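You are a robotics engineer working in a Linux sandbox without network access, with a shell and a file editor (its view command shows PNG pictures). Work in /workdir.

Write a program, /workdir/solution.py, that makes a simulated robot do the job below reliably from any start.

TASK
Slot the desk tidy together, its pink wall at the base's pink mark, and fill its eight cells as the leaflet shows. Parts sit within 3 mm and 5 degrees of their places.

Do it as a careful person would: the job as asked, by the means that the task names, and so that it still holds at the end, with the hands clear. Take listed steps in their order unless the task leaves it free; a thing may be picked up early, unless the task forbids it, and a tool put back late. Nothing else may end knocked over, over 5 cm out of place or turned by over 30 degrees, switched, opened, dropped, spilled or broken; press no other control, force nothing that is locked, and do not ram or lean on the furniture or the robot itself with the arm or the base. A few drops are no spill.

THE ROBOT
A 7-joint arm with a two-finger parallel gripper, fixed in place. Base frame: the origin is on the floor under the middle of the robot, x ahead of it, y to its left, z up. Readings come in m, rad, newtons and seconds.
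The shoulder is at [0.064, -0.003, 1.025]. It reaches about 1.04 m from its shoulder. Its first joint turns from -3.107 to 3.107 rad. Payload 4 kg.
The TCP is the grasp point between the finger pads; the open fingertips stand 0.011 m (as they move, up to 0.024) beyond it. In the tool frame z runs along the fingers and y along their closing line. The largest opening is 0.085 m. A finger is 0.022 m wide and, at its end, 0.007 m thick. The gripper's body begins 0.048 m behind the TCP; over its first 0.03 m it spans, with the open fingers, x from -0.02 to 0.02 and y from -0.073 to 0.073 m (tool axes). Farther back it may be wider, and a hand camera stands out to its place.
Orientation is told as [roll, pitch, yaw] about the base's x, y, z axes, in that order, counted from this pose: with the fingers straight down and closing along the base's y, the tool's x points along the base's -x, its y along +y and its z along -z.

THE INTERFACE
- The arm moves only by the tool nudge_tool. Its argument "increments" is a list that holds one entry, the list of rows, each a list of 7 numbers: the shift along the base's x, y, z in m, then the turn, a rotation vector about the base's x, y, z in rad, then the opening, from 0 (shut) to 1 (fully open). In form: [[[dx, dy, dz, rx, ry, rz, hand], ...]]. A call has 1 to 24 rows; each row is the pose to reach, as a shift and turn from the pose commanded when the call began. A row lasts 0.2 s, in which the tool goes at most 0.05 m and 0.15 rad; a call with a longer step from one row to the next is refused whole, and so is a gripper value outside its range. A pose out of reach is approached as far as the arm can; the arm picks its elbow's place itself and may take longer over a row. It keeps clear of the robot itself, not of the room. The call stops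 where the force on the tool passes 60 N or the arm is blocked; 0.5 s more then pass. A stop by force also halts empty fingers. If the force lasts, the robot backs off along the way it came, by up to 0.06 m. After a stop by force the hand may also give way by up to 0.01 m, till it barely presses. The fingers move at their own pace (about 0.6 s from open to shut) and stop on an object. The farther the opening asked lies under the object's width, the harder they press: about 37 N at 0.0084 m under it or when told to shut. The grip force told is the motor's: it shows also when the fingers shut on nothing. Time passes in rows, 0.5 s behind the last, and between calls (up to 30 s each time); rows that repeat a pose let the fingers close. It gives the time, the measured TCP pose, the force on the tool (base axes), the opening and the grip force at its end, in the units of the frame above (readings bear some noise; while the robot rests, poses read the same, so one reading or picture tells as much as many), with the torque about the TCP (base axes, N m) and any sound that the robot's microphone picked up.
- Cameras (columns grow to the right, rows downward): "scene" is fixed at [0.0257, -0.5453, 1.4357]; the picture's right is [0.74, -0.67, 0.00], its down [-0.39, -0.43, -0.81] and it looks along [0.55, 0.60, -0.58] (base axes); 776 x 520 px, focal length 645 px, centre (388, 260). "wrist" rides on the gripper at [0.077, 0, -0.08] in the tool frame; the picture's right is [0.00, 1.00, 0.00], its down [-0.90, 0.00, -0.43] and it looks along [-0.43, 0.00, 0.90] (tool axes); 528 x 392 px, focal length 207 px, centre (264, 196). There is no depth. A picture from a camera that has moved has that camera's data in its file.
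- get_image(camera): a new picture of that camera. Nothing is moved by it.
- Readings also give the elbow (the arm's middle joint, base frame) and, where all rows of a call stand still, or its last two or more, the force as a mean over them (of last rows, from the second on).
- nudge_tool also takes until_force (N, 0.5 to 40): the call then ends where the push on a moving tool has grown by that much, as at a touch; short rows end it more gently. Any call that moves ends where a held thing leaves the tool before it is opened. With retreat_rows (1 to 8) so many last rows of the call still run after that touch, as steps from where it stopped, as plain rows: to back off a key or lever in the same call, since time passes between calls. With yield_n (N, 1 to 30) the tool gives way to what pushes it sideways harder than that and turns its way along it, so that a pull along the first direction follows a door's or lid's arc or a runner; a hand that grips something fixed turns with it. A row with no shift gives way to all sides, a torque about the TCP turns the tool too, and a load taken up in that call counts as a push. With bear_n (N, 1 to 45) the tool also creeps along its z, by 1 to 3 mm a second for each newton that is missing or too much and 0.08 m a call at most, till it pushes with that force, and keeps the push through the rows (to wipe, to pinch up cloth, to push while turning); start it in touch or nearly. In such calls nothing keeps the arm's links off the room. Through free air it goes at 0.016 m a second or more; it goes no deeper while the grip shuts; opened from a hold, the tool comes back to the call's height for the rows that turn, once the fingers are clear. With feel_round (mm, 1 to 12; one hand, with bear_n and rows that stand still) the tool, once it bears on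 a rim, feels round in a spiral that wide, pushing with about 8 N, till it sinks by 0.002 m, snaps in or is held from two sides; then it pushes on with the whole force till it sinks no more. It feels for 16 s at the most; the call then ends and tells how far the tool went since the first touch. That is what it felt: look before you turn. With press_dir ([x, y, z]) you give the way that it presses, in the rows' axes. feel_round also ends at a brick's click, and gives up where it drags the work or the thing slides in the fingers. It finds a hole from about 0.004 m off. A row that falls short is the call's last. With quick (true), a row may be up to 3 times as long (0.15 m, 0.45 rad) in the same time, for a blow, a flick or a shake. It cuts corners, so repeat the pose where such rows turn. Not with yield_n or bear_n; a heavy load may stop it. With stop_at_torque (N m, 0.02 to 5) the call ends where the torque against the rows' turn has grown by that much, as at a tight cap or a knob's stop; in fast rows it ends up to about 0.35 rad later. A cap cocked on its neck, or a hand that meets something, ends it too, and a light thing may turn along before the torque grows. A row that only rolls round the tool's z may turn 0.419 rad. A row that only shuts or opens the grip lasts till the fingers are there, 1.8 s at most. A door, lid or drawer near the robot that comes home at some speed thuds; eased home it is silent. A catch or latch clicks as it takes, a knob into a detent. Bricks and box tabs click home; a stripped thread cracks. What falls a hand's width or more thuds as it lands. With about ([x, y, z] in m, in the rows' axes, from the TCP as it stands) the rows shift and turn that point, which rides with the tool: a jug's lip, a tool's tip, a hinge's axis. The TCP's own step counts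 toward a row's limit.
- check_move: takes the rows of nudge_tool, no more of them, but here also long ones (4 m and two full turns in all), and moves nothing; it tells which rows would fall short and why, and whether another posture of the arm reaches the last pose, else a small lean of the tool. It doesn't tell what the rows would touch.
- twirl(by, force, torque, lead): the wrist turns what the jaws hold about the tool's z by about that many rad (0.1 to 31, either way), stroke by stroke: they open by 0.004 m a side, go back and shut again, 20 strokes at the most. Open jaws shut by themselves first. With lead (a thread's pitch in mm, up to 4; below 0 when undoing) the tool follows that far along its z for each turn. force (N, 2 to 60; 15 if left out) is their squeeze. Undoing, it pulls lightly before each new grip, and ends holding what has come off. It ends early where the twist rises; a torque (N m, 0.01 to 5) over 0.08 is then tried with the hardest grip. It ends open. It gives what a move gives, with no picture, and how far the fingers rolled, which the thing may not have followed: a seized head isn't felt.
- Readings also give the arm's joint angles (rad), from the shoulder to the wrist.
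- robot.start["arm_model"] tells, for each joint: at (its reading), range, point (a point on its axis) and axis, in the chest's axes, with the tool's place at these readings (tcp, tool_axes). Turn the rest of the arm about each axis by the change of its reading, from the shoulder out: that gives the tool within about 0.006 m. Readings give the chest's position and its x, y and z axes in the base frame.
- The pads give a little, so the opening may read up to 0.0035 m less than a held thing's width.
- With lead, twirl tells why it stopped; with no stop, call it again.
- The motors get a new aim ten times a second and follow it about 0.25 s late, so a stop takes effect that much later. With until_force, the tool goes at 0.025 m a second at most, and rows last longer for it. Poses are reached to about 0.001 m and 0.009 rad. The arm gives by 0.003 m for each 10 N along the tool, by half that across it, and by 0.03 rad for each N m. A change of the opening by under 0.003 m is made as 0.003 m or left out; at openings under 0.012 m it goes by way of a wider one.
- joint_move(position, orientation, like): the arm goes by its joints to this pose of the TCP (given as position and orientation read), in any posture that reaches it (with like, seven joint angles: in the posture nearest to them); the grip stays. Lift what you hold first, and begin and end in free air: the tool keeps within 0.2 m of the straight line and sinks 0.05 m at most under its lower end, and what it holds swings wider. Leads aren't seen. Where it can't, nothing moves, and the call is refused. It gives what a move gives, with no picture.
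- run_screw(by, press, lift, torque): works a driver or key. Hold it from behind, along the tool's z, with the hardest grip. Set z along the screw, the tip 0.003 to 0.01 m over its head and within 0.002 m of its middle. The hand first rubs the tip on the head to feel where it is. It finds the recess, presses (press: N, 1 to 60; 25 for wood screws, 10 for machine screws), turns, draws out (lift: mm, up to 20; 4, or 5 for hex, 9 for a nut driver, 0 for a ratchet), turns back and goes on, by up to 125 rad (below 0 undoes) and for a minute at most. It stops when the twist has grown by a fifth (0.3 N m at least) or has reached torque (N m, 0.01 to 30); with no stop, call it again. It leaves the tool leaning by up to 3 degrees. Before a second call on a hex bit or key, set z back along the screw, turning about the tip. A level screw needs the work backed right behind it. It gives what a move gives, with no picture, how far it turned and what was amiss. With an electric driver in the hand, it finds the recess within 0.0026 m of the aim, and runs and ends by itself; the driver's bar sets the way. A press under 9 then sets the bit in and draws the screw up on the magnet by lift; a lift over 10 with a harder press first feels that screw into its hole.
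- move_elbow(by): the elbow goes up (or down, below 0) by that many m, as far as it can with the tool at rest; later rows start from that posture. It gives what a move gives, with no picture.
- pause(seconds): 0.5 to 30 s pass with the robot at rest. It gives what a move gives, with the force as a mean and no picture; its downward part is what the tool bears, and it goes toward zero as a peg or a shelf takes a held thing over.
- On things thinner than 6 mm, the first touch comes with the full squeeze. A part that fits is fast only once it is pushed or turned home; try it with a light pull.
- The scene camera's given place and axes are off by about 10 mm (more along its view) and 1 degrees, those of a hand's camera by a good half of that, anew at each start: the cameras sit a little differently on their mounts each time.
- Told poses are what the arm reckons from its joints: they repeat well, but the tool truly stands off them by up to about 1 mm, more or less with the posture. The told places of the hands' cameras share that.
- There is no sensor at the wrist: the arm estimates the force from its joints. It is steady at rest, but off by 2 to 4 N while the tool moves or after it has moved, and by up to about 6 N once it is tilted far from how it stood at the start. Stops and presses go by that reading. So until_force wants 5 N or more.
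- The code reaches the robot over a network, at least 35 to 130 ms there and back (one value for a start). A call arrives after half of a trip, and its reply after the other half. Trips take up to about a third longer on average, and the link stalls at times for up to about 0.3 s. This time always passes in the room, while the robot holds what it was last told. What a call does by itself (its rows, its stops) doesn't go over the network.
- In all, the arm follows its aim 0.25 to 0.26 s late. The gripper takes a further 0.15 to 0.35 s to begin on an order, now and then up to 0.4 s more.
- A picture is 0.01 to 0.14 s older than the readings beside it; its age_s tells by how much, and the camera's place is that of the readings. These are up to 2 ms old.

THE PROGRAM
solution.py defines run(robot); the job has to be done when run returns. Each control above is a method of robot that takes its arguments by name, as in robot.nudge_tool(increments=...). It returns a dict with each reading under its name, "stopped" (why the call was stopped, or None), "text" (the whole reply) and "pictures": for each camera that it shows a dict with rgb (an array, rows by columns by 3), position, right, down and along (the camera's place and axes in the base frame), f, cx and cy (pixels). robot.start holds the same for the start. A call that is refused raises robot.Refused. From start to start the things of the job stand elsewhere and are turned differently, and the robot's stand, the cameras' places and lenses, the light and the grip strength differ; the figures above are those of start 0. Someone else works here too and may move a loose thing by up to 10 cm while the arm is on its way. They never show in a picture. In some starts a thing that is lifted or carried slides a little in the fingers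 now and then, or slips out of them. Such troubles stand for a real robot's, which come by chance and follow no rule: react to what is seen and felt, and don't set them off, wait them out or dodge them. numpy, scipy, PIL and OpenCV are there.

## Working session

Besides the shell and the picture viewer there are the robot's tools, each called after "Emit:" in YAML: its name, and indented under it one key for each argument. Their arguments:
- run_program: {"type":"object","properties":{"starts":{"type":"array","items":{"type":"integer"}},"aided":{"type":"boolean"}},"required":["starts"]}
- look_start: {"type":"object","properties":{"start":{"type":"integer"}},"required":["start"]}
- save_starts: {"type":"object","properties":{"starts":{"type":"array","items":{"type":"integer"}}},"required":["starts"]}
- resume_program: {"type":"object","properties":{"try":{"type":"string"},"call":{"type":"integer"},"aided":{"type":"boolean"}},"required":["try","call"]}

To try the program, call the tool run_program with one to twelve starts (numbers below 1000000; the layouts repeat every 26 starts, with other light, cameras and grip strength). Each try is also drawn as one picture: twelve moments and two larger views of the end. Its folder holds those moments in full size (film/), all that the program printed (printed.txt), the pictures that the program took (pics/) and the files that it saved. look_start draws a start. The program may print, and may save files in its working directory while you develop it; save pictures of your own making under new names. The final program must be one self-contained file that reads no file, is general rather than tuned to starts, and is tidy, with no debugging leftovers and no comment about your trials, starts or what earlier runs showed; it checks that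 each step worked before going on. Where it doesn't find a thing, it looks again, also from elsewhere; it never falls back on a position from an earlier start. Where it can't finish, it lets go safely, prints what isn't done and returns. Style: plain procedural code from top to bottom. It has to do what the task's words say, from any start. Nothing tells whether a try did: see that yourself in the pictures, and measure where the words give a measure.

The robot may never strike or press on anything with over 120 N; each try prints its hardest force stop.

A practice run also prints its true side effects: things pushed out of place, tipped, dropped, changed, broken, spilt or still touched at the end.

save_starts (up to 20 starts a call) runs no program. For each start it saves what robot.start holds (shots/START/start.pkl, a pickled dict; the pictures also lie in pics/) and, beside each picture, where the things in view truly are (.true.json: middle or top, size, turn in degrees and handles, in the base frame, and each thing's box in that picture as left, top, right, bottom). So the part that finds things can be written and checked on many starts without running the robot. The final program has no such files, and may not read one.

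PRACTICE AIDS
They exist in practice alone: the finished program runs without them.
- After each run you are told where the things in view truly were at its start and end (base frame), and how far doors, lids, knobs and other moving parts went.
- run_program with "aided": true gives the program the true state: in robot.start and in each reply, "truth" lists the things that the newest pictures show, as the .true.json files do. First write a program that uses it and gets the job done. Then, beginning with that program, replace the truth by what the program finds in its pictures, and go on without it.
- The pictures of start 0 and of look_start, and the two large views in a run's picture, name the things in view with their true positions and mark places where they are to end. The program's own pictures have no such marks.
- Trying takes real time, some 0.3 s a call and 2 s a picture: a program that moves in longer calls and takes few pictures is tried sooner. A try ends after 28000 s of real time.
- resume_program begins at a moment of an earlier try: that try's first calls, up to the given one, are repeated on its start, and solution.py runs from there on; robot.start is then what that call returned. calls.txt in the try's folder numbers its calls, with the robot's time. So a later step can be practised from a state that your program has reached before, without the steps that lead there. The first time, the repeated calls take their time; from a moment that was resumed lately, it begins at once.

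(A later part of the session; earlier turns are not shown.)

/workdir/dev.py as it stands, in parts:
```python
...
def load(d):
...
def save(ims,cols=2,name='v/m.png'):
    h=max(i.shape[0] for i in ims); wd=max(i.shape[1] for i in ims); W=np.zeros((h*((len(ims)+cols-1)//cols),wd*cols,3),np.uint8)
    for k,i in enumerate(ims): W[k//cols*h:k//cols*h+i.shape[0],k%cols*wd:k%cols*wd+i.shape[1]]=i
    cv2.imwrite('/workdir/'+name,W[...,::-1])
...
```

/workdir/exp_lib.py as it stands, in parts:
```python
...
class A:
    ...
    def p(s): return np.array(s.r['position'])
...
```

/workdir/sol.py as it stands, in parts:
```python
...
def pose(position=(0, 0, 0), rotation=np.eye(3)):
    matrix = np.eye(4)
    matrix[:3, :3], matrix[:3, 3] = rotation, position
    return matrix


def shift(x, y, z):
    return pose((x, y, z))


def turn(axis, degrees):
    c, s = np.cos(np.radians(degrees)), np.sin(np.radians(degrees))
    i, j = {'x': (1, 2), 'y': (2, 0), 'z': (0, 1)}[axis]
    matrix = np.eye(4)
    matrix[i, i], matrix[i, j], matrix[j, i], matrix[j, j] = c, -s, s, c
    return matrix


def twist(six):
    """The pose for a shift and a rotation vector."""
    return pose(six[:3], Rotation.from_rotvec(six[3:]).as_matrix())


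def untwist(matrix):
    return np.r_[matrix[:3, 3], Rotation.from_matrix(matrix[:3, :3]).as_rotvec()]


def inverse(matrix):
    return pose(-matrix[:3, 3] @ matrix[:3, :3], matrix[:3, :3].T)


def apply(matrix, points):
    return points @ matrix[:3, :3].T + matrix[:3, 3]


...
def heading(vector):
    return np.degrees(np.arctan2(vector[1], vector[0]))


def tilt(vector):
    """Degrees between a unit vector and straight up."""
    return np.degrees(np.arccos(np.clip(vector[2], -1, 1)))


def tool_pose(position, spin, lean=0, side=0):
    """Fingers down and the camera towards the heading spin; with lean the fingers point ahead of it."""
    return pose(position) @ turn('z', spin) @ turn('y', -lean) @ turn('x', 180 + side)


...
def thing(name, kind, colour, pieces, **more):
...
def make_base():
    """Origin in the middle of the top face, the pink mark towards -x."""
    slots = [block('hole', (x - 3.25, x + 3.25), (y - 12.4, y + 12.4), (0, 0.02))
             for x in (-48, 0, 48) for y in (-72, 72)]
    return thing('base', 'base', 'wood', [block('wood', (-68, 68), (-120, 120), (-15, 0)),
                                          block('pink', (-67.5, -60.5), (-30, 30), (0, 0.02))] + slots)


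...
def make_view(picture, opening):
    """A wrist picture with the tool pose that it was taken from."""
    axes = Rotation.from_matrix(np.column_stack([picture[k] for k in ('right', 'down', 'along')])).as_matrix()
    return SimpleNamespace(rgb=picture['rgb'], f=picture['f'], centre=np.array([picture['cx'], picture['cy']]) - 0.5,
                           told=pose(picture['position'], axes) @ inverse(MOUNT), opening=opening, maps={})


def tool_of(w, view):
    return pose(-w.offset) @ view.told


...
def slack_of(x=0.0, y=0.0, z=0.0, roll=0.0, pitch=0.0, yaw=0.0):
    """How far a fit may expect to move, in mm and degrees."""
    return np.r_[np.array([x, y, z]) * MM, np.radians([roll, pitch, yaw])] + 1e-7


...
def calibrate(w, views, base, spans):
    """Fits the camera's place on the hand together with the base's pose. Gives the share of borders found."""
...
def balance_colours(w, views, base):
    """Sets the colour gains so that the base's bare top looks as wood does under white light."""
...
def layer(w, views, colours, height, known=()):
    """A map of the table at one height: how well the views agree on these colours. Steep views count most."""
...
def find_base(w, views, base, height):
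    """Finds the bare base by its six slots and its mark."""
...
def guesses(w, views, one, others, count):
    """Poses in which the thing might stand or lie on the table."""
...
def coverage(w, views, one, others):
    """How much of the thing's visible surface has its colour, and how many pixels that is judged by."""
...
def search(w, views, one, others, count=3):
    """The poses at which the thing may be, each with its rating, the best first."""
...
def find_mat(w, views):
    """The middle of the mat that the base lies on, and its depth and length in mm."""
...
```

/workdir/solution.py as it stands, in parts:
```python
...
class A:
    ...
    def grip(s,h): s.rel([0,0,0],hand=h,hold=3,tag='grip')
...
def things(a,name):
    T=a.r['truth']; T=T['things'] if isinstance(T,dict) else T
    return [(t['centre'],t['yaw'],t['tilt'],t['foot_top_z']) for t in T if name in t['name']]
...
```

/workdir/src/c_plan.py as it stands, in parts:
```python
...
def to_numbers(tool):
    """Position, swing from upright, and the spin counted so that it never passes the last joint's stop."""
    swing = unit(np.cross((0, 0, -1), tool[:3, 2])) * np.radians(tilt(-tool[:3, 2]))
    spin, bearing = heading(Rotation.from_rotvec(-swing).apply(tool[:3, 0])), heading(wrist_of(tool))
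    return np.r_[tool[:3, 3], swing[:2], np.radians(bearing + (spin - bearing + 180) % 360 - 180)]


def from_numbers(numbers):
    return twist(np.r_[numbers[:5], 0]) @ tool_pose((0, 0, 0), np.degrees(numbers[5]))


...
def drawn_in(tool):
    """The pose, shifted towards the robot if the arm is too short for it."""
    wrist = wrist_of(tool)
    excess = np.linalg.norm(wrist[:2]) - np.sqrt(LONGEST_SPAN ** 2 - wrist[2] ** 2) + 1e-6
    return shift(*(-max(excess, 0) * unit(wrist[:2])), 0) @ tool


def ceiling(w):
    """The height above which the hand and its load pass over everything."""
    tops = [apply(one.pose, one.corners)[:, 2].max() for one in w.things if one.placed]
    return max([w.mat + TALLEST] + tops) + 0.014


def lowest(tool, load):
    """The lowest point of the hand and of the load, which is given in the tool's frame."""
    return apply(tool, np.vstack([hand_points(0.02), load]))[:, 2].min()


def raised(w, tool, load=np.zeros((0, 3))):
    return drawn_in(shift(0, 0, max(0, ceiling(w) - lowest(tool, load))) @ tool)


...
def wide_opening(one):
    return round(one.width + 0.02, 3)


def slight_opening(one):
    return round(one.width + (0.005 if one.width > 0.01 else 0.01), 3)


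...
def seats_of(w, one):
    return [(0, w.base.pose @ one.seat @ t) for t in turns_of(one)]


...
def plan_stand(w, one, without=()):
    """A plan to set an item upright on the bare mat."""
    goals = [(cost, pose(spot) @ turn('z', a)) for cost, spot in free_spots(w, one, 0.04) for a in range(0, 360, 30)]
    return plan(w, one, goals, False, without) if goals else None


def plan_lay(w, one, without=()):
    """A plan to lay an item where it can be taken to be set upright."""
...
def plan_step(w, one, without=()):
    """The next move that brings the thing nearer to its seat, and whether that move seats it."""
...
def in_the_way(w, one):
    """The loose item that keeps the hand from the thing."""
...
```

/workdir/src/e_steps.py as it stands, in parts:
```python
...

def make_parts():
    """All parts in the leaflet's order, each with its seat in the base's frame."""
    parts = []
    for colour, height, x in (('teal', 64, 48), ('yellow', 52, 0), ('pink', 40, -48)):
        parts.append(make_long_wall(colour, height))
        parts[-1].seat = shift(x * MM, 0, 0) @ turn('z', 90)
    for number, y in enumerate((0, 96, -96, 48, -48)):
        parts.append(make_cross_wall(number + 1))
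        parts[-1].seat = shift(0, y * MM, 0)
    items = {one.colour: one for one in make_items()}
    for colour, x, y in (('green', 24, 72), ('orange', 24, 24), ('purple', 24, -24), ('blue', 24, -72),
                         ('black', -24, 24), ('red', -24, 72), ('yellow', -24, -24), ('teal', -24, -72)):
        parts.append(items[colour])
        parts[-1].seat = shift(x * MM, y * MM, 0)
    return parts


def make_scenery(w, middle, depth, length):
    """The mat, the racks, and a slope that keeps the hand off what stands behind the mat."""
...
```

View /workdir/v/m.png

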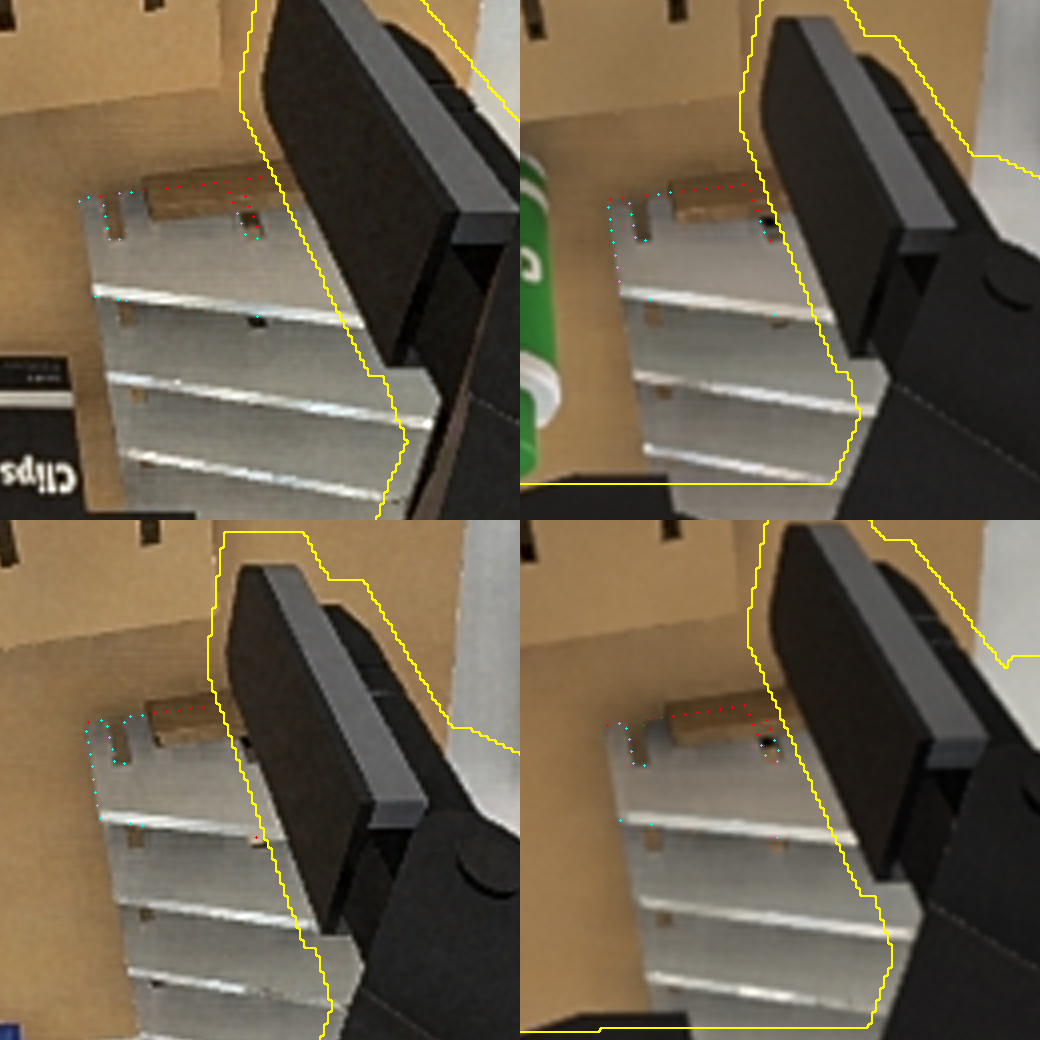

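```bash
cd /workdir; cat > src/d_motion.py <<'E'


# ---------------------------------------------------------------- moving

FULL_OPENING = 0.085
HOME = tool_pose((0.52, 0.1, 1.08), 0)
ELBOW_UP = [0.2, 0.5, 0, 1.3, 0, 1.3, 0]
FINGERS_DOWN = np.diag([-1, 1, -1])


class Setback(Exception):
    """A step didn't work; the message says how."""


def measured(w):
    return pose(w.reply['position'], Rotation.from_euler('xyz', w.reply['orientation']).as_matrix() @ FINGERS_DOWN)


def between(start, end, step):
    """The poses from one to the other, at most a row apart."""
    a, b = to_numbers(start), to_numbers(end)
    count = int(max(np.linalg.norm(b[:3] - a[:3]) / step, np.linalg.norm(b[3:] - a[3:]) / 0.12)) + 1
    return [from_numbers(a + (b - a) * k / count) for k in range(1, count + 1)]


def rows_for(w, poses):
    return [[[*map(float, p[:3, 3] - w.aim[:3, 3]), *map(float, untwist(p @ inverse(w.aim))[3:]),
              float(w.opening / FULL_OPENING)] for p in poses]]


def drive(w, waypoints, touch=None, step=0.035):
    """Goes through the poses in straight lines. Tells whether it got there without a stop."""
    poses = [p for a, b in zip([w.aim] + waypoints, waypoints) for p in between(a, b, step)]
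    guard = {'until_force': touch} if touch else {}
    for k in range(0, len(poses), 22):
        batch = poses[k:k + 22]
        w.reply = w.robot.nudge_tool(increments=rows_for(w, batch + batch[-1:]), **guard)
        miss = untwist(inverse(batch[-1]) @ measured(w))
        if w.reply['stopped'] or np.linalg.norm(miss[:3]) > 0.012 or np.linalg.norm(miss[3:]) > 0.08:
            w.aim = measured(w)
            return False
        w.aim = batch[-1]
    return True


def set_opening(w, opening):
    w.opening = opening
    w.reply = w.robot.nudge_tool(increments=rows_for(w, [w.aim] * 2))


def swing_to(w, goal):
    """Goes by the joints, high above the table, into the posture with the elbow up."""
    orientation = Rotation.from_matrix(goal[:3, :3] @ FINGERS_DOWN).as_euler('xyz')
    w.reply = w.robot.joint_move(position=goal[:3, 3].tolist(), orientation=orientation.tolist(), like=ELBOW_UP)
    w.aim = measured(w)


def load_of(w):
    """The held thing's corners in the tool's frame."""
    return apply(inverse(w.grip), w.held.corners) if w.held else np.zeros((0, 3))


def upright_path(w, tool):
    """From the pose straight up until the hand and its load are above everything."""
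    rise = raised(w, tool, load_of(w))[2, 3] - tool[2, 3]
    return [drawn_in(shift(0, 0, z) @ tool) for z in np.linspace(0, rise, int(rise / 0.03) + 2)]


def check_grip(w):
    if w.held and w.reply['grip_width'] < w.held.width - 0.004:
        lost, w.held = w.held, None
        lost.pose = None
        raise Setback(f'the {lost.name} slipped out of the fingers')


def move(w, waypoints):
    """A move through free air."""
    arrived = drive(w, waypoints)
    check_grip(w)
    if not arrived:
        raise Setback('the arm stopped short')
    w.aim = w.aim @ twist(0.3 * untwist(inverse(w.aim) @ measured(w)))


def travel(w, goal):
    """Goes up, across above everything, and down to the pose."""
    up, down = upright_path(w, w.aim), upright_path(w, goal)[::-1]
    across = [raised(w, p, load_of(w)) for p in between(up[-1], down[0], 0.034)]
    move(w, up[1:] + across + down[1:])


def look(w):
    view = make_view(w.robot.get_image(camera='wrist')['pictures']['wrist'], w.reply['grip_width'])
    if w.held:
        w.held.pose = tool_of(w, view) @ inverse(w.grip)
    return view
E
python - <<'E'
s=open('/workdir/src/e_steps.py').read()
i=s.index('def make_parts')
open('/workdir/src/e_find.py','w').write('''

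# ---------------------------------------------------------------- finding things

# Tool poses by the base: x and y from its middle, height, spin, lean and side.
CLOSE_LOOKS = [(-0.04, 0, 0.9, 0, 0, 0), (0, -0.02, 0.9, -80, 0, 0), (-0.03, 0.02, 0.9, -30, -15, 20),
               (-0.04, -0.03, 0.9, 20, 25, -20), (0, 0.02, 0.9, 80, 0, 0)]
WIDE_LOOKS = [(-0.03, 0.22, 1.0, 20, 15, 0), (-0.16, 0.32, 1.02, 10, 0, 0), (-0.15, 0.02, 1.04, 0, 0, 0),
              (-0.16, -0.3, 1.02, -10, 0, 0), (-0.03, -0.38, 1.0, -10, 10, 0), (-0.03, -0.2, 1.0, -10, 10, 0)]
TABLE, MAT, BASE_TOP = 0.74, 0.746, 0.761


'''+s[i:]+'''

def look_from(w, x, y, height, *angles):
    travel(w, drawn_in(tool_pose(np.r_[w.base.pose[:2, 3] + (x, y), height], *angles)))
    view = look(w)
    w.offsets.append(view.told[:3, 3] - w.reply['position'])
    return view


def spot_base(w):
    """Looks for the base from high up, from one place after another."""
    for x, y in ((0, 0), (0.06, -0.15), (0.06, 0.15), (-0.1, -0.3), (-0.1, 0.3)):
        travel(w, shift(x, y, 0) @ HOME)
        view = look(w)
        w.offset = view.told[:3, 3] - w.reply['position']
        if find_base(w, [view], w.base, BASE_TOP) > 0.4:
            w.base.pose = shift(*w.base.pose[:2, 3], BASE_TOP) @ turn('z', heading(w.base.pose[:, 0]))
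            return view
    raise Setback('the base was not found')


def get_bearings(w):
    """Finds the base, learns from it how the camera sits and sees colours, and finds all the parts."""
    views = [spot_base(w)]
    balance_colours(w, views, w.base)
    for place in CLOSE_LOOKS:
        views.append(look_from(w, *place))
        calibrate(w, views, w.base, (12, 8, 4, 3, 2))
    balance_colours(w, views, w.base)
    wide = [look_from(w, *place) for place in WIDE_LOOKS]
    w.offset = np.mean(w.offsets, axis=0)
    if calibrate(w, views + wide, w.base, (6, 4, 3, 2, 2)) < 0.4:
        raise Setback('the camera could not be calibrated on the base')
    w.table, w.mat = TABLE + w.base.pose[2, 3] - BASE_TOP, MAT + w.base.pose[2, 3] - BASE_TOP
    locate(w, views[:1] + wide)
    w.scenery = make_scenery(w, *find_mat(w, views[:1] + wide))


def known(w, *without):
    return [one for one in w.things if one.pose is not None and not any(one is o for o in without)]


def overlaps(one, others):
    """Whether the thing's core reaches into another thing."""
    core = apply(one.pose, one.middle + np.linspace(0, 0.7, 5)[:, None, None] * (one.corners - one.middle))
    return any(((apply(inverse(o.pose), core) @ o.hull[:, :3].T + o.hull[:, 3]).max(-1) < 0.002).any() for o in others)


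def locate(w, views):
    """Searches the views for all things whose place isn't known."""
    for name, group in itertools.groupby([o for o in w.things if o.pose is None], lambda o: (o.kind, o.colour)):
        group = list(group)
        results = search(w, views, group[0], known(w), 2 + 2 * len(group))
        for one in group:
            while results and one.pose is None:
                rating, one.pose = results.pop(0)
                if rating < 0.2 or overlaps(one, known(w, one)):
                    one.pose = None
        places = sorted((o.pose for o in group if o.pose is not None),
                        key=lambda p: np.linalg.norm(p[:3, 3] - w.base.pose[:3, 3]))
        for one, place in itertools.zip_longest(group, places):
            one.pose = place


def survey(w):
    """Looks all over the table for the things whose place isn't known."""
    set_opening(w, FULL_OPENING)
    locate(w, [look_from(w, *place) for place in WIDE_LOOKS])


def refit_tidy(w, views):
    """Follows the base and the walls on it, which may have been pushed a little."""
    placed = [one for one in w.things if one.placed]
    frame, before = [one for one in placed if one.kind in ('base', 'long', 'cross')], w.base.pose
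    items = [one for one in placed if one.kind in ('box', 'tube')]
    share = fit(w, views, frame, known(w, *frame), slack_of(3, 3, 0.1, yaw=1.5), (8, 5, 3, 2), before)
    for one in items:
        one.pose = w.base.pose @ inverse(before) @ one.pose
    return share


def refit_held(w, view):
    """Finds how the thing sits in the fingers."""
    tool = tool_of(w, view)
    share = fit(w, [view], [w.held], known(w, w.held), slack_of(3, 0.3, 3, 0.4, 4, 0.6), (10, 6, 4, 3, 2), tool)
    w.grip = inverse(w.held.pose) @ tool
    return share


def refit_loose(w, views, one):
    """Finds exactly where a thing rests whose place is roughly known. Gives a rating by the last view."""
    others = known(w, one)
    slack = {'tube': slack_of(4, 4, 2, 0.3, 0.3, 5), 'box': slack_of(4, 4, 2, 3, 3, 5)}.get(
        one.kind, slack_of(4, 4, 0.5, 1, 1, 3))
    fit(w, views, [one], others, slack, (10, 6, 4, 3, 2))
    return fit(w, views[-1:], [one], others, slack / 10, (2,)) * coverage(w, views[-1:], one, others)[0]
''')
E
rm src/e_steps.py
cat > src/f_steps.py <<'E'


# ---------------------------------------------------------------- handling

def pick(w, one, grip):
    """Looks at the thing from close by, and takes it."""
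    w.opening = wide_opening(one)
    rise = apply(one.pose, one.corners)[:, 2].max() + 0.012 - lowest(one.pose @ grip, load_of(w))
    travel(w, raised(w, shift(0, 0, rise + 0.04) @ one.pose @ grip))
    views = []
    for _ in range(2):
        views.append(look(w))
        if refit_loose(w, views, one) < 0.2:
            one.pose = None
            raise Setback(f'the {one.name} is no longer where it was')
        if len(views) == 1:
            move(w, [drawn_in(shift(0, 0, rise) @ one.pose @ grip)])
    if not drive(w, [drawn_in(shift(0, 0, rise - 0.004) @ one.pose @ grip), one.pose @ grip], touch=9):
        raise Setback(f'the fingers met something on their way to the {one.name}')
    set_opening(w, 0)
    if abs(w.reply['grip_width'] - one.width + 0.001) > 0.0035:
        set_opening(w, wide_opening(one))
        raise Setback(f'the fingers did not close on the {one.name} as they should')
    w.held, w.grip, one.placed = one, grip, False


def release(w, opening):
    one = w.held
    one.pose = measured(w) @ inverse(w.grip)
    set_opening(w, opening)
    w.held = None


def line_up(w, goal):
    """Looks at the held thing and the tidy, and brings the thing to a pose given in the base's frame."""
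    view = look(w)
    refit_held(w, view)
    refit_tidy(w, [view])
    move(w, [drawn_in(w.base.pose @ goal @ w.grip)])


def slot_long_wall(w, seat):
    """Leans the wall so that one edge of its tabs finds the slots, draws it home and rights it."""
    slots = pose(seat[:3, 3])

    def leaning(x, y, z, lean):
        return slots @ shift(x * MM, y * MM, z * MM) @ turn('y', -lean) @ shift(3 * MM, 0, 9 * MM) @ inverse(slots) @ seat

    def follow(*stations):
        return drive(w, [w.base.pose @ leaning(*s) @ w.grip for s in stations], touch=18, step=0.003)

    travel(w, w.base.pose @ leaning(0, 0, 35, 16) @ w.grip)
    line_up(w, leaning(0, 0, 8, 16))
    line_up(w, leaning(0, 0, 4, 16))
    follow((0, 0, -2.3, 16), (-2, 1.2, -2.8, 16), (-4, -1.2, -3.2, 16), (-5.5, 0, -3.6, 16))
    follow((-4.5, 0, -4.5, 11), (-4, 0, -6, 6))
    follow((-3.5, 0, -8, 2), (-3, 0, -10.5, 0))


def slot_cross_wall(w, seat):
    travel(w, w.base.pose @ shift(0, 0, 0.07) @ seat @ w.grip)
    line_up(w, shift(0, 0, 0.04) @ seat)
    line_up(w, shift(0, 0, 0.036) @ seat)
    drive(w, [w.base.pose @ shift(0, 0, -0.002) @ seat @ w.grip], touch=10, step=0.004)


def fill_cell(w, seat):
    travel(w, w.base.pose @ shift(0, 0, 0.1) @ seat @ w.grip)
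    line_up(w, shift(0, 0, 0.07) @ seat)
    line_up(w, shift(0, 0, 0.066) @ seat)
    drive(w, [w.base.pose @ shift(0, 0, -0.001) @ seat @ w.grip], touch=7, step=0.005)


def set_down(w, goal):
    """Puts the held thing on the mat."""
    travel(w, shift(0, 0, 0.03) @ goal @ w.grip)
    refit_held(w, look(w))
    move(w, [shift(0, 0, 0.012) @ goal @ w.grip])
    drive(w, [shift(0, 0, -0.002) @ goal @ w.grip], touch=7, step=0.004)
    one = w.held
    release(w, wide_opening(one))
    one.pose = goal


def misfit(w, one):
    """How far the thing is from its seat: m and degrees."""
    misses = [untwist(inverse(seat @ pose(one.middle)) @ one.pose @ pose(one.middle)) for _, seat in seats_of(w, one)]
    miss = min(misses, key=lambda m: np.linalg.norm(m[3:]))
    return np.linalg.norm(miss[:3]), np.degrees(np.linalg.norm(miss[3:5] if one.kind == 'tube' else miss[3:]))


def inspect(w, one):
    """Backs away from a part that has been put in, and looks whether it sits in its place."""
    move(w, upright_path(w, w.aim)[1:])
    set_opening(w, FULL_OPENING)
    view = look(w)
    refit_tidy(w, [view])
    fit(w, [view], [one], known(w, one), slack_of(3, 3, 3, 3, 3, 3), (8, 5, 3, 2))
    distance, angle = misfit(w, one)
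    one.placed = True


def advance(w, one):
    """Makes one move that brings the part nearer to its seat."""
    if one.pose is None:
        survey(w)
        return
    way, seating = plan_step(w, one)
    if not way:
        one, seating = in_the_way(w, one), False
        way = one and (plan_stand(w, one) or plan_lay(w, one))
        if not way:
            raise Setback('there is no room for the hand')
    one.pose, grip, goal = way
    seat = inverse(w.base.pose) @ goal
    pick(w, one, grip)
    if not seating:
        set_down(w, goal)
        return
    {'long': slot_long_wall, 'cross': slot_cross_wall}.get(one.kind, fill_cell)(w, seat)
    release(w, slight_opening(one))
    if one.kind == 'long':
        w.base.pieces = [p for p in w.base.pieces if p.colour != 'hole' or abs(p.corners[:, 0].mean() - seat[0, 3]) > 0.01]
    inspect(w, one)


def make_world(robot):
    base = make_base()
    base.placed = True
    return SimpleNamespace(robot=robot, reply=robot.start, aim=None, opening=FULL_OPENING, held=None, grip=None,
                           offset=np.zeros(3), offsets=[], mount=MOUNT, balance=np.ones(3), table=TABLE, mat=MAT,
                           base=base, things=[base] + make_parts(), scenery=[])


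def work(w):
    for one in w.things:
        for _ in range(6):
            if one.placed:
                break
            try:
                advance(w, one)
            except Setback as setback:
                print(setback)
                if w.held:
                    raise


def run(robot):
    w = make_world(robot)
    swing_to(w, HOME)
    get_bearings(w)
    work(w)
    travel(w, HOME)
E
sed -i 's/tops = \[apply(one.pose, one.corners)\[:, 2\].max() for one in w.things if one.placed\]/tops = [apply(one.pose, one.corners)[:, 2].max() for one in w.things if one.placed and one.pose is not None]/' src/c_plan.py
python -c "
import json;print(json.load(open('/workdir/shots/3/pics/000_scene.true.json')))" | cut -c1-900
```

```text
{'time_s': 0.0, 'things': [{'name': 'long pink wall', 'centre': [0.56, 0.495, 0.77], 'size': [0.216, 0.006, 0.049], 'yaw': -90.0, 'tilt': 0, 'foot_top_z': [0.746, 0.795], 'box': [229, 345, 314, 486]}, {'name': 'long yellow wall', 'centre': [0.61, 0.495, 0.776], 'size': [0.216, 0.006, 0.061], 'yaw': -90.0, 'tilt': 0, 'foot_top_z': [0.746, 0.807], 'box': [196, 329, 286, 471]}, {'name': 'long teal wall', 'centre': [0.66, 0.495, 0.782], 'size': [0.216, 0.006, 0.073], 'yaw': -90.0, 'tilt': 0, 'foot_top_z': [0.746, 0.819], 'box': [162, 313, 259, 456]}, {'name': 'white cross wall', 'centre': [0.61, 0.025, 0.779], 'size': [0.006, 0.12, 0.067], 'yaw': -90.0, 'tilt': 0, 'foot_top_z': [0.746, 0.813], 'box': [351, 162, 411, 207]}, {'name': 'white cross wall', 'centre': [0.61, -0.025, 0.779], 'size': [0.006, 0.12, 0.067], 'yaw': -90.0, 'tilt': 0, 'foot_top_z': [0.746, 0.813], 'box': [363, 145, 422, 1
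```

```bash
cd /workdir; python - <<'E'
s=open('src/f_steps.py').read()
s=s.replace("""        w.base.pieces = [p for p in w.base.pieces if p.colour != 'hole' or abs(p.corners[:, 0].mean() - seat[0, 3]) > 0.01]
""","""        for slot in w.base.pieces:
            if slot.colour == 'hole' and abs(slot.corners[:, 0].mean() - seat[0, 3]) < 0.01:
                slot.colour = 'wood'
""")
open('src/f_steps.py','w').write(s)
E
cat > tail.py <<'E'


# ======== development wrapper
import pickle as _pk, time as _tm, traceback as _tb, sys as _sys
np.set_printoptions(suppress=True, precision=1, linewidth=200)
_L = []; _W = [None]; _S = dict(n=0, truth={}, rec=[], depth=0)
def _log(*a):
    _L.append(f"{_S['n']:4d} " + ' ' * _S['depth'] + ' '.join(str(x) for x in a))
class _Rec:
    def __init__(s, robot): s._r = robot; s.start = robot.start; s.Refused = robot.Refused; _S['rec'].append(('start', {}, s._strip(robot.start)))
    def _strip(s, r): return {k: ({c: {a: b for a, b in p.items() if a != 'rgb'} for c, p in v.items()} if k == 'pictures' else v) for k, v in r.items()}
    def __getattr__(s, name):
        def call(**kw):
            try: r = getattr(s._r, name)(**kw)
            except Exception as e:
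                _log('REFUSED', name, e); _S['rec'].append((name, kw, str(e))); raise
            _S['n'] += 1; _S['rec'].append((name, kw, s._strip(r)))
            t = r.get('truth')
            if t: _S['truth'] = t['things'] if isinstance(t, dict) else t
            if r.get('stopped'): _log('STOP', r['stopped'][:150])
            for l in r.get('text', '').split('\n'):
                if l.split(':')[0] not in r and not l.startswith('joints allow') and name == 'nudge_tool' and not r.get('stopped'): _log('TEXT', l[:170])
            return r
        return call
def _true(one):
    if one is None or one.pose is None or not _S['truth']: return ''
    c = apply(one.pose, one.middle)
    T = [t for t in _S['truth'] if (('cross' in t['name']) if one.kind == 'cross' else one.colour in t['name'].split()[:2] and ('wall' in t['name']) == (one.kind == 'long'))]
    if not T: return 'notruth'
    t = min(T, key=lambda t: np.linalg.norm(c - t['centre']))
    return f"err{(c - t['centre']) * 1000} tilt {tilt(one.pose[:3, 2]):.1f}/{t['tilt']} yaw {heading(one.pose[:, 0]):.1f}/{t['yaw']}"
def _six(m): v = untwist(m); return np.r_[v[:3] * 1000, np.degrees(v[3:])]
def _wrap(name, pre=None, post=None):
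    if name not in globals(): return
    f = globals()[name]
    def g(*a, **k):
        keep = pre(*a, **k) if pre else None
        _S['depth'] += 1
        try: r = f(*a, **k)
        except Setback as e:
            if getattr(e, 'said', 0) == 0: _log('SETBACK', e); e.said = 1
            raise
        finally: _S['depth'] -= 1
        if post: post(r, keep, *a, **k)
        return r
    globals()[name] = g
def _save(w):
    r, w.robot = w.robot, None
    try: _pk.dump(w, open(f"w{_S['n']}.pkl", 'wb'))
    finally: w.robot = r
def _adv(w, one): _W[0] = w; _save(w); _log('== ADVANCE', one.name, 't', w.reply['clock'], 'cpu', round(_tm.process_time()))
def _drv(r, k, w, way, touch=None, **kw):
    e = _six(inverse(way[-1]) @ measured(w)); d = (measured(w)[:3, 3] - way[-1][:3, 3]) * 1000
    if touch or not r or np.abs(e[:3]).max() > 1.5 or np.abs(e[3:]).max() > 0.8:
        _log('drive', r, 'touch', touch, 'miss', d, e[3:], 'F', np.array(w.reply['contact_force']), 'w', w.reply['grip_width'], *(['J', np.array(w.reply['joint angles'])] if not r and not touch else []))
def _pick(w, one, grip, *a):
    _log('pick', one.name, 'at', one.pose[:3, 3] * 1000, 'grip', grip[:3, 3] * 1000, 'lean', round(tilt(-grip[:3, 2])), 'spin', round(np.degrees(to_numbers(one.pose @ grip)[5])))
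def _loc(r, k, w, *a):
    for o in k: _log('located', o.name, None if o.pose is None else apply(o.pose, o.middle) * 1000, _true(o))
_wrap('advance', _adv)
_wrap('drive', None, _drv)
_wrap('pick', _pick)
_wrap('locate', lambda w, *a: [o for o in w.things if o.pose is None], _loc)
_wrap('search', None, lambda r, k, w, v, one, *a: _log('search', one.name, [round(float(x[0]), 2) for x in r[:8]]))
_wrap('calibrate', None, lambda r, k, w, v, *a: len(v) > 6 and _log('calibrate', round(r, 2), w.base.pose[:3, 3] * 1000, round(heading(w.base.pose[:, 0]), 2)))
_wrap('set_opening', None, lambda r, k, w, o: o == 0 and _log('grip', w.reply['grip_width'], w.reply['grasp_force']))
_wrap('refit_loose', lambda w, v, one: one.pose, lambda r, k, w, v, one: _log('loose', one.name, round(r, 2), _six(inverse(k) @ one.pose), _true(one)))
_wrap('refit_held', lambda w, *a: w.grip, lambda r, k, w, *a: _log('held', round(r, 2), _six(k @ inverse(w.grip)), _true(w.held)))
_wrap('refit_tidy', lambda w, *a: w.base.pose, lambda r, k, w, *a: _log('tidy', round(r, 2), _six(inverse(k) @ w.base.pose)[[0, 1, 2, 5]]))
_wrap('misfit', None, lambda r, k, w, one: _log('misfit', one.name, round(r[0] * 1000, 1), round(r[1], 1), _true(one)))
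exec(_EXTRA)
_run = run
def run(robot):
    try:
        if _RESUME:
            w = _pk.loads(__import__('base64').b64decode(_RESUME[1])); _S['n'] = _RESUME[0]; w.robot = _Rec(robot); work(w); travel(w, HOME)
        else: _run(_Rec(robot))
    except BaseException:
        _log(_tb.format_exc()); print('CRASH', _L[-1][-300:]); raise SystemExit
    finally:
        open('log.txt', 'w').write('\n'.join(_L) + '\n'); _pk.dump(_S['rec'], open('rec.pkl', 'wb'))
E
cat > build.py <<'E'
import glob,sys,base64,os
src=''.join(open(f).read() for f in sorted(glob.glob('/workdir/src/*.py')))
open('/workdir/sol.py','w').write(src)
a=sys.argv[1:]
if a[:1]==['final']: open('/workdir/solution.py','w').write(src); sys.exit()
extra=''; res=None
for x in a:
    if x.endswith('.pkl'): res=(int(os.path.basename(x)[1:-4]),base64.b64encode(open(x,'rb').read()).decode())
    elif x.endswith('.py'): extra=open(x).read()
open('/workdir/solution.py','w').write(src+f'\n_EXTRA={extra!r}\n_RESUME={res!r}\n'+open('/workdir/tail.py').read())
E
cat > x_walls.py <<'E'
_work=work
def work(w):
    for one in w.things[:5]:
        if not one.placed: advance(w,one)
E
python build.py x_walls.py; python -c "import solution"
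```

```text
(no output)
```

Emit:
run_program:
  starts: [3]
  aided: true

```text
start 3: the program ran to its end; ended at 126 s after 68 calls; force stops 0; side effects: none; picture: runs/014_start3/film.png
truly, at the start (base frame, m): long pink wall middle [0.56, 0.495, 0.77], turned -90.0 degrees; long yellow wall middle [0.61, 0.495, 0.776], turned -90.0 degrees; long teal wall middle [0.66, 0.495, 0.782], turned -90.0 degrees; white cross wall middle [0.61, 0.025, 0.779], turned -90.0 degrees; white cross wall middle [0.61, -0.025, 0.779], turned -90.0 degrees; white cross wall middle [0.61, -0.075, 0.779], turned -90.0 degrees; white cross wall middle [0.61, -0.125, 0.779], turned -90.0 degrees; white cross wall middle [0.61, -0.175, 0.779], turned -90.0 degrees; green glue bottle middle [0.391, 0.104, 0.803], turned -89.0 degrees; orange crayon box middle [0.411, 0.404, 0.796], turned 171.0 degrees; purple glitter tube middle [0.408, 0.507, 0.796], turned 29.0 degrees; blue chalk box middle [0.587, -0.268, 0.787], turned -148.0 degrees; red poster paint pot middle [0.503, -0.036, 0.782], turned -38.0 degrees; black clip box middle [0.376, -0.018, 0.782], turned -22.0 degrees; yellow poster paint pot middle [0.511, 0.5, 0.782], turned -47.0 degrees; teal glue stick middle [0.502, 0.425, 0.787], turned 172.0 degrees
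truly, at the end (base frame, m): long pink wall middle [0.56, 0.495, 0.77], turned -90.0 degrees; long yellow wall middle [0.533, 0.21, 0.782], turned -90.0 degrees; long teal wall middle [0.581, 0.21, 0.788], turned -90.0 degrees; white cross wall middle [0.61, 0.025, 0.779], turned -90.0 degrees; white cross wall middle [0.61, -0.025, 0.779], turned -90.0 degrees; white cross wall middle [0.61, -0.075, 0.779], turned -90.0 degrees; white cross wall middle [0.61, -0.175, 0.779], turned -90.0 degrees; green glue bottle middle [0.391, 0.104, 0.803], turned -89.0 degrees; orange crayon box middle [0.411, 0.404, 0.796], turned 171.0 degrees; purple glitter tube middle [0.408, 0.507, 0.796], turned 29.0 degrees; blue chalk box middle [0.587, -0.268, 0.787], turned -148.0 degrees; red poster paint pot middle [0.503, -0.036, 0.782], turned -38.0 degrees; black clip box middle [0.376, -0.018, 0.782], turned -22.0 degrees; yellow poster paint pot middle [0.511, 0.5, 0.782], turned -47.0 degrees; teal glue stick middle [0.502, 0.425, 0.787], turned 172.0 degrees; desk tidy board middle [0.535, 0.21, 0.754], turned -90.0 degrees
CRASH ^^^^^^^^^^^^^
  File "solution.py", line 1247, in g
    try: r = f(*a, **k)
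             ~^^^^^^^^^
  File "solution.py", line 1073, in pick
    raise Setback(f'the fingers did not close on the {one.name} as they should')
<run_path>.Setback: the fingers did not close on the pink wall as they should
```

```bash
cd /workdir; cat runs/014_start3/log.txt | cut -c1-200 | head -120
```

```text
  25 calibrate 0.85 [534.6 210.4 761.2] 0.02
  25  search teal wall [0.64, 0.64, 0.64, 0.28]
  25  search yellow wall [0.73, 0.73, 0.47, 0.25]
  25  search pink wall [0.68, 0.68, 0.34, 0.23]
  25  search cross wall 1 [0.62, 0.62, 0.6, 0.6, 0.58, 0.5, 0.5, 0.38]
  25  search green bottle [0.46, 0.04, 0.04, 0.04, 0.04, 0.03, 0.02, 0.02]
  25  search orange box [0.54, 0.54, 0.54, 0.53, 0.07, 0.06, 0.05, 0.04]
  25  search purple tube [0.5, 0.05, 0.04, 0.04, 0.03, 0.03, 0.03, 0.03]
  25  search blue box [0.7, 0.22, 0.15, 0.14, 0.11, 0.1, 0.1, 0.08]
  25  search black box [0.47, 0.13, 0.12, 0.1, 0.09, 0.08, 0.08, 0.08]
  25  search red pot [0.39, 0.05, 0.05, 0.04, 0.03, 0.03, 0.02, 0.02]
  25  search yellow pot [0.5, 0.06, 0.05, 0.05, 0.05, 0.03, 0.02, 0.02]
  25  search teal stick [0.46, 0.1, 0.06, 0.04, 0.03, 0.03, 0.02, 0.02]
  25 located teal wall [659.4 495.3 782.5] err[-0.6  0.3  0.5] tilt 0.1/0 yaw 89.9/-90.0
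  25 located yellow wall [609.5 495.8 776.8] err[-0.5  0.8  0.8] tilt 0.1/0 yaw 89.9/-90.0
  25 located pink wall [559.4 495.8 771. ] err[-0.6  0.8  1. ] tilt 0.2/0 yaw 90.0/-90.0
  25 located cross wall 1 [609.9  25.9 779.4] err[-0.1  0.9  0.4] tilt 0.1/0 yaw 0.1/-90.0
  25 located cross wall 2 [609.5 -24.3 779.9] err[-0.5  0.7  0.9] tilt 0.0/0 yaw 0.1/-90.0
  25 located cross wall 3 [609.6 -74.4 780.4] err[-0.4  0.6  1.4] tilt 0.1/0 yaw -0.0/-90.0
  25 located cross wall 4 [ 609.7 -124.2  780.2] err[-0.3  0.8  1.2] tilt 0.1/0 yaw -0.0/-90.0
  25 located cross wall 5 [ 607.4 -558.7  779.9] err[  -2.6 -383.7    0.9] tilt 0.0/0 yaw 0.3/-90.0
  25 located green bottle [390.6 104.4 802.9] err[-0.4  0.4 -0.1] tilt 0.1/0 yaw -1.9/-89.0
  25 located orange box [410.2 404.3 795.8] err[-0.8  0.3 -0.2] tilt 0.5/0 yaw 81.8/171.0
  25 located purple tube [407.2 507.2 795.1] err[-0.8  0.2 -0.9] tilt 0.1/0 yaw 0.9/29.0
  25 located blue box [ 587.2 -268.2  786.2] err[ 0.2 -0.2 -0.8] tilt 1.1/0 yaw 31.5/-148.0
  25 located black box [375.3 -17.1 780.9] err[-0.7  0.9 -1.1] tilt 1.0/0 yaw 67.7/-22.0
  25 located red pot [502.8 -35.2 780.7] err[-0.2  0.8 -1.3] tilt 0.0/0 yaw -2.9/-38.0
  25 located yellow pot [510.6 500.5 780.9] err[-0.4  0.5 -1.1] tilt 0.0/0 yaw 2.1/-47.0
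  25 located teal stick [501.7 425.4 786.1] err[-0.3  0.4 -0.9] tilt 0.0/0 yaw -0.3/172.0
  25 == ADVANCE teal wall t 42.3 cpu 23
  25  pick teal wall at [659.4 495.3 755. ] grip [ 0.  0. 61.] lean 30 spin 90
  27   loose teal wall 0.78 [-0.1 -0.5  0.   0.   0.   0.1] err[-0.1  0.2  0.5] tilt 0.1/0 yaw 90.0/-90.0
  29   loose teal wall 0.88 [ 0.   0.5  0.  -0.  -0.  -0. ] err[-0.6  0.2  0.5] tilt 0.1/0 yaw 90.0/-90.0
  30   drive True touch 9 miss [ 0.5 -0.  -0.1] [-0.1  0.1  0.2] F [1.  0.6 2.2] w 0.0265
  31   grip 0.006 39.0
  33  held 0.8 [ 0.3  0.  -0.3 -0.  -0.2  0.1] err[ 0.2  0.4 -0.7] tilt 15.7/16 yaw 90.3/-90.0
  33  tidy 0.66 [0.4 0.  0.  0. ]
  35  held 0.8 [-0.   0.  -0.2  0.   0.2 -0. ] err[-0.1  0.3 -0.2] tilt 16.0/16 yaw 89.7/-90.0
  35  tidy 0.6 [ 0.3 -0.2 -0.   0.4]
  37  drive True touch 18 miss [ 1.4 -0.3  0.9] [-0.3 -0.2 -0. ] F [3.8 0.4 0.8] w 0.006
  38  drive True touch 18 miss [-0.6 -0.2  0.2] [ 0.2 -0.2 -0.1] F [-1.4 -0.5 -1.2] w 0.006
  39  drive True touch 18 miss [-0.4 -0.5  0.9] [0.5 0.1 0. ] F [-2.3 -0.1  3.1] w 0.006
  43  tidy 0.7 [-1.3  0.   0.   0. ]
  43  misfit teal wall 0.8 0.2 err[-0.9 -0.2  0.5] tilt 0.2/0 yaw 90.4/-90.0
  43 == ADVANCE yellow wall t 89.6 cpu 23
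  43  pick yellow wall at [609.5 495.8 755.3] grip [ 0.  0. 49.] lean 15 spin 90
  45   loose yellow wall 0.79 [-0.5 -0.2 -0.  -0.1 -0.   0.1] err[-0.3  0.3  0.8] tilt 0.1/0 yaw 90.0/-90.0
  47   loose yellow wall 0.9 [ 0.   0.2  0.   0.  -0.1 -0. ] err[-0.5  0.3  0.8] tilt 0.1/0 yaw 90.0/-90.0
  48   drive True touch 9 miss [ 0.1 -0.3 -0.2] [ 0.1 -0.  -0.1] F [0.2 0.5 0. ] w 0.0265
  49   grip 0.006 38.6
  51  held 0.83 [ 0.1  0.   0.2  0.  -0.   0. ] err[-0.2  0.1  0.3] tilt 15.5/16 yaw 90.2/-90.0
  51  tidy 0.83 [-0.1  0.1 -0.   0. ]
  53  held 0.83 [-0.1  0.   0.2  0.   0.1  0. ] err[-0.1 -0.8  0.6] tilt 15.9/16 yaw 90.2/-90.0
  53  tidy 0.82 [-0.  -0.4  0.   0. ]
  55  drive True touch 18 miss [ 2.4 -0.4  0.7] [-0.4  0.2 -0.2] F [2.9 1.  0.7] w 0.006
  56  drive True touch 18 miss [-0.2 -0.3  0.2] [-0.1 -0.3 -0.2] F [ 0.1 -0.6  0. ] w 0.006
  57  drive True touch 18 miss [-0.5  0.1  2.1] [-0.   0.1 -0.1] F [-2.5  0.6  5.6] w 0.006
  61  tidy 0.83 [-0.8  0.4 -0.  -0. ]
  61  misfit yellow wall 0.9 0.5 err[ 0.3 -0.5  1.1] tilt 0.5/0 yaw 90.5/-90.0
  61 == ADVANCE pink wall t 115.6 cpu 24
  61  pick pink wall at [559.5 495.8 755.5] grip [-24.   0.  37.] lean 15 spin 90
  63   loose pink wall 0.81 [-0.5 -0.1 -0.   0.  -0.  -0. ] err[-0.5  0.3  1. ] tilt 0.2/0 yaw 90.0/-90.0
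  65   loose pink wall 0.91 [-0.1 -0.  -0.   0.1 -0.   0. ] err[-0.5  0.2  0.9] tilt 0.1/0 yaw 90.0/-90.0
  66   drive True touch 9 miss [-0.5  0.2  0.3] [-0.2  0.1 -0.1] F [0.2 0.5 1.5] w 0.026
  67   grip 0.0225 39.6
  68   SETBACK the fingers did not close on the pink wall as they should
  68 Traceback (most recent call last):
  File "solution.py", line 1285, in run
    else: _run(_Rec(robot))
          ~~~~^^^^^^^^^^^^^
  File "solution.py", line 1204, in run
    work(w)
    ~~~~^^^
  File "<string>", line 4, in work
  File "solution.py", line 1247, in g
    try: r = f(*a, **k)
             ~^^^^^^^^^
  File "solution.py", line 1166, in advance
    pick(w, one, grip)
    ~~~~^^^^^^^^^^^^^^
  File "solution.py", line 1247, in g
    try: r = f(*a, **k)
             ~^^^^^^^^^
  File "solution.py", line 1073, in pick
    raise Setback(f'the fingers did not close on the {one.name} as they should')
<run_path>.Setback: the fingers did not close on the pink wall as they should
```

```bash
cd /workdir; ls runs/014_start3 runs/014_start3/pics | head -40 | tr '\n' ' '; cat >> dev.py <<'E'

def rec_of(d):
    d=glob.glob(f'/workdir/runs/{d:03d}_*')[0] if isinstance(d,int) else d
    R=pickle.load(open(d+'/rec.pkl','rb')); return d,[r for r in R if not isinstance(r[2],str)]
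class Run:
    """Views and states of a recorded try."""
    def __init__(s,d,first=0):
        s.d,s.R=rec_of(d); s.first=first
    def pic(s,n,cam='wrist'):
        p=dict(s.R[n-s.first][2]['pictures'][cam]); p['rgb']=cv2.imread(f'{s.d}/pics/{n:03d}_{cam}.png')[...,::-1].copy(); return p
    def view(s,n): return make_view(s.pic(n),s.R[n-s.first-1][2].get('grip_width',0.085))
    def looks(s): return [n+s.first for n,r in enumerate(s.R) if r[0]=='get_image']
    def states(s): return sorted(int(os.path.basename(f)[1:-4]) for f in glob.glob(s.d+'/w*.pkl'))
    def w(s,n): return pickle.load(open(f'{s.d}/w{n}.pkl','rb'))
class Replay:
    Refused=RuntimeError
    def __init__(s,run,n=0): s.run=run; s.n=n; s.start=run.R[n-run.first][2]
    def __getattr__(s,name):
        def call(**kw):
            s.n+=1
            if s.n-s.run.first>=len(s.run.R): raise StopIteration('end of record')
            nm,_,r=s.run.R[s.n-s.run.first]
            if nm!=name: raise StopIteration(f'diverged at {s.n}: {name} for {nm}')
            r=dict(r)
            if name=='get_image': r['pictures']={kw['camera']:s.run.pic(s.n,kw['camera'])}
            return r
        return call
def byname(w,n): return [o for o in w.things if o.name.startswith(n)][0]
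E
cat > q1.py <<'E'
from dev import *
r=Run(14); w=r.w(25); L=r.looks(); print(L)
V=[r.view(n) for n in [L[0]]+L[6:12]]
for o in w.things[4:]: o.pose=None
o=w.things[4]
G=guesses(w,V,o,known(w),12); print([(g[:2,3]*1000).round().tolist() for g in G[:len(G)//2]])
print([(round(float(f),2),*(p[:2,3]*1000).round().tolist(),round(heading(p[:,0]))) for f,p in search(w,V,o,known(w),12)])
save([cv2.resize(v.rgb,None,fx=1.3,fy=1.3) for v in V[4:7]]+[np.dstack([(layer(w,V,['white'],0.78)*255).astype(np.uint8)]*3)],2)
E
python q1.py
```

```text
runs/014_start3: calls.txt film film.png log.txt pics printed.txt rec.pkl solution.py w25.pkl w43.pkl w61.pkl  runs/014_start3/pics: 000_scene.json 000_scene.png 000_wrist.json 000_wrist.png 004_wrist.json 004_wrist.png 007_wrist.json 007_wrist.png 009_wrist.json 009_wrist.png 012_wrist.json 012_wrist.png 014_wrist.json 014_wrist.png 017_wrist.json 017_wrist.png 019_wrist.json 019_wrist.png 022_wrist.json 022_wrist.png 024_wrist.json 024_wrist.png 027_wrist.json 027_wrist.png 029_wrist.json 029_wrist.png [3, 5, 7, 9, 11, 13, 15, 17, 19, 21, 23, 25, 27, 29, 33, 35, 43, 45, 47, 51, 53, 61, 63, 65][ WARN:0@0.487] global loadsave.cpp:275 findDecoder imread_('/workdir/runs/014_start3/pics/003_wrist.png'): can't open/read file: check file path/integrity
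Traceback (most recent call last):
  File "/workdir/q1.py", line 3, in <module>
    V=[r.view(n) for n in [L[0]]+L[6:12]]
       ~~~~~~^^^
  File "/workdir/dev.py", line 59, in view
    def view(s,n): return make_view(s.pic(n),s.R[n-s.first-1][2].get('grip_width',0.085))
                                    ~~~~~^^^
  File "/workdir/dev.py", line 58, in pic
    p=dict(s.R[n-s.first][2]['pictures'][cam]); p['rgb']=cv2.imread(f'{s.d}/pics/{n:03d}_{cam}.png')[...,::-1].copy(); return p
                                                         ~~~~~~~~~~~~~~~~~~~~~~~~~~~~~~~~~~~~~~~~~~~^^^^^^^^^^
TypeError: 'NoneType' object is not subscriptable
```

View /workdir/v/m.png

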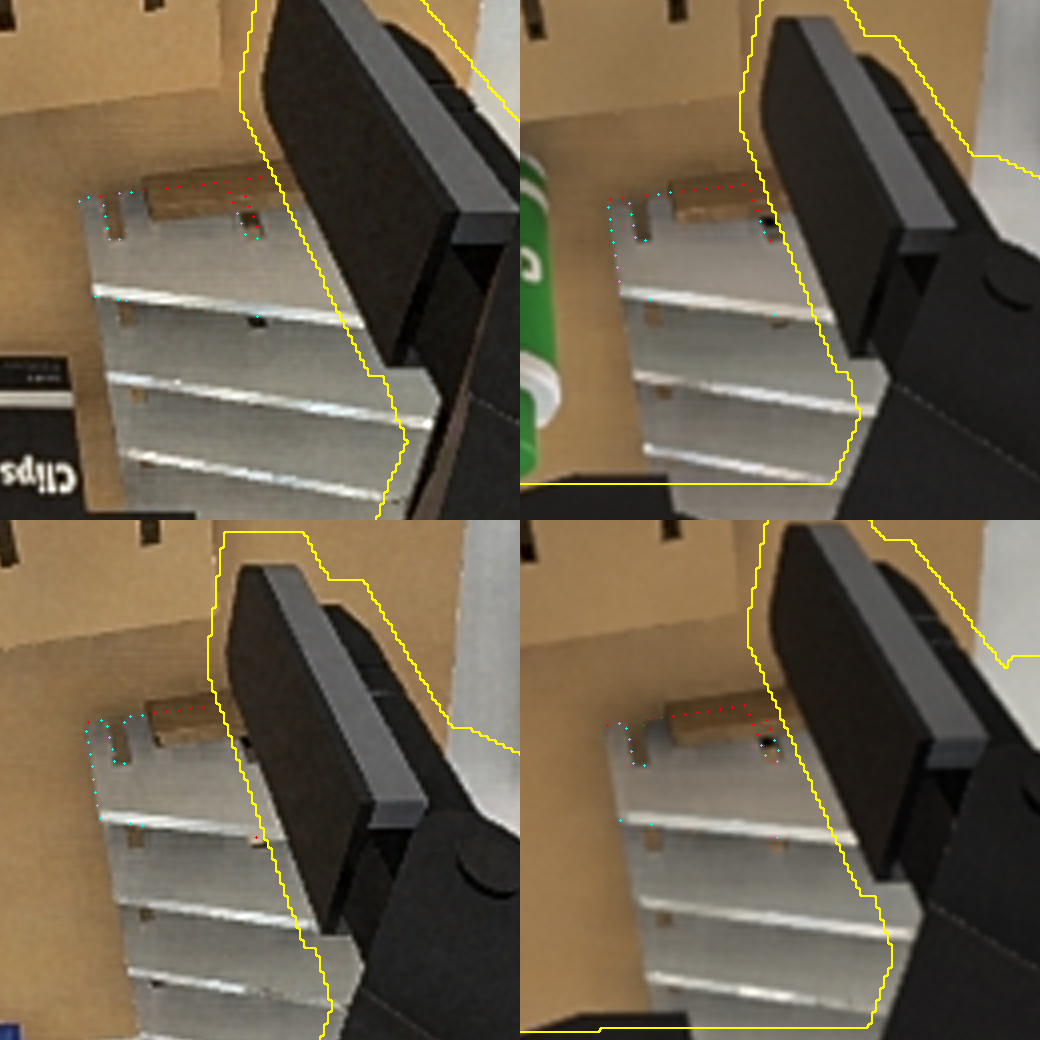

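```bash
cd /workdir; python - <<'E'
s=open('dev.py').read()
s=s.replace("""p['rgb']=cv2.imread(f'{s.d}/pics/{n:03d}_{cam}.png')[...,::-1].copy(); return p""",
"""F=sorted(glob.glob(f'{s.d}/pics/*_{cam}.png'),key=lambda f:int(os.path.basename(f).split('_')[0])); K=[k for k in s.looks() if cam in s.R[k-s.first][2]['pictures']]
        p['rgb']=cv2.imread(F[len(F)-len(K)+K.index(n)])[...,::-1].copy(); return p""")
open('dev.py','w').write(s)
E
ls runs/014_start3/pics/*wrist.png | wc -l; python q1.py
```

```text
25
[3, 5, 7, 9, 11, 13, 15, 17, 19, 21, 23, 25, 27, 29, 33, 35, 43, 45, 47, 51, 53, 61, 63, 65]
[[612.0, 26.0], [612.0, -26.0], [610.0, -124.0], [610.0, -74.0], [622.0, -532.0], [610.0, -174.0], [372.0, -572.0], [578.0, -526.0], [634.0, -78.0], [588.0, 22.0], [562.0, -546.0], [586.0, -78.0]]
[(0.62, 610.0, -74.0, 0), (0.62, 610.0, -74.0, 0), (0.6, 609.0, -24.0, 0), (0.6, 610.0, -124.0, 0), (0.58, 609.0, -74.0, 0), (0.5, 610.0, 26.0, 0), (0.5, 610.0, 26.0, 0), (0.38, 607.0, -559.0, 0), (0.38, 610.0, -174.0, 0), (0.3, 610.0, -174.0, -180), (0.26, 610.0, -24.0, 178), (0.25, 610.0, -124.0, 180), (0.25, 610.0, 26.0, -178), (0.24, 610.0, -75.0, 180), (0.24, 610.0, -74.0, 180), (0.23, 610.0, -74.0, 173), (0.23, 610.0, 26.0, -178), (0.11, 567.0, -558.0, -172), (0.09, 572.0, -530.0, 8), (0.08, 573.0, -530.0, 172), (0.05, 613.0, -530.0, 9), (0.0, 372.0, -572.0, 9), (0.0, 621.0, -530.0, -170), (0.0, 372.0, -572.0, -171)]
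```

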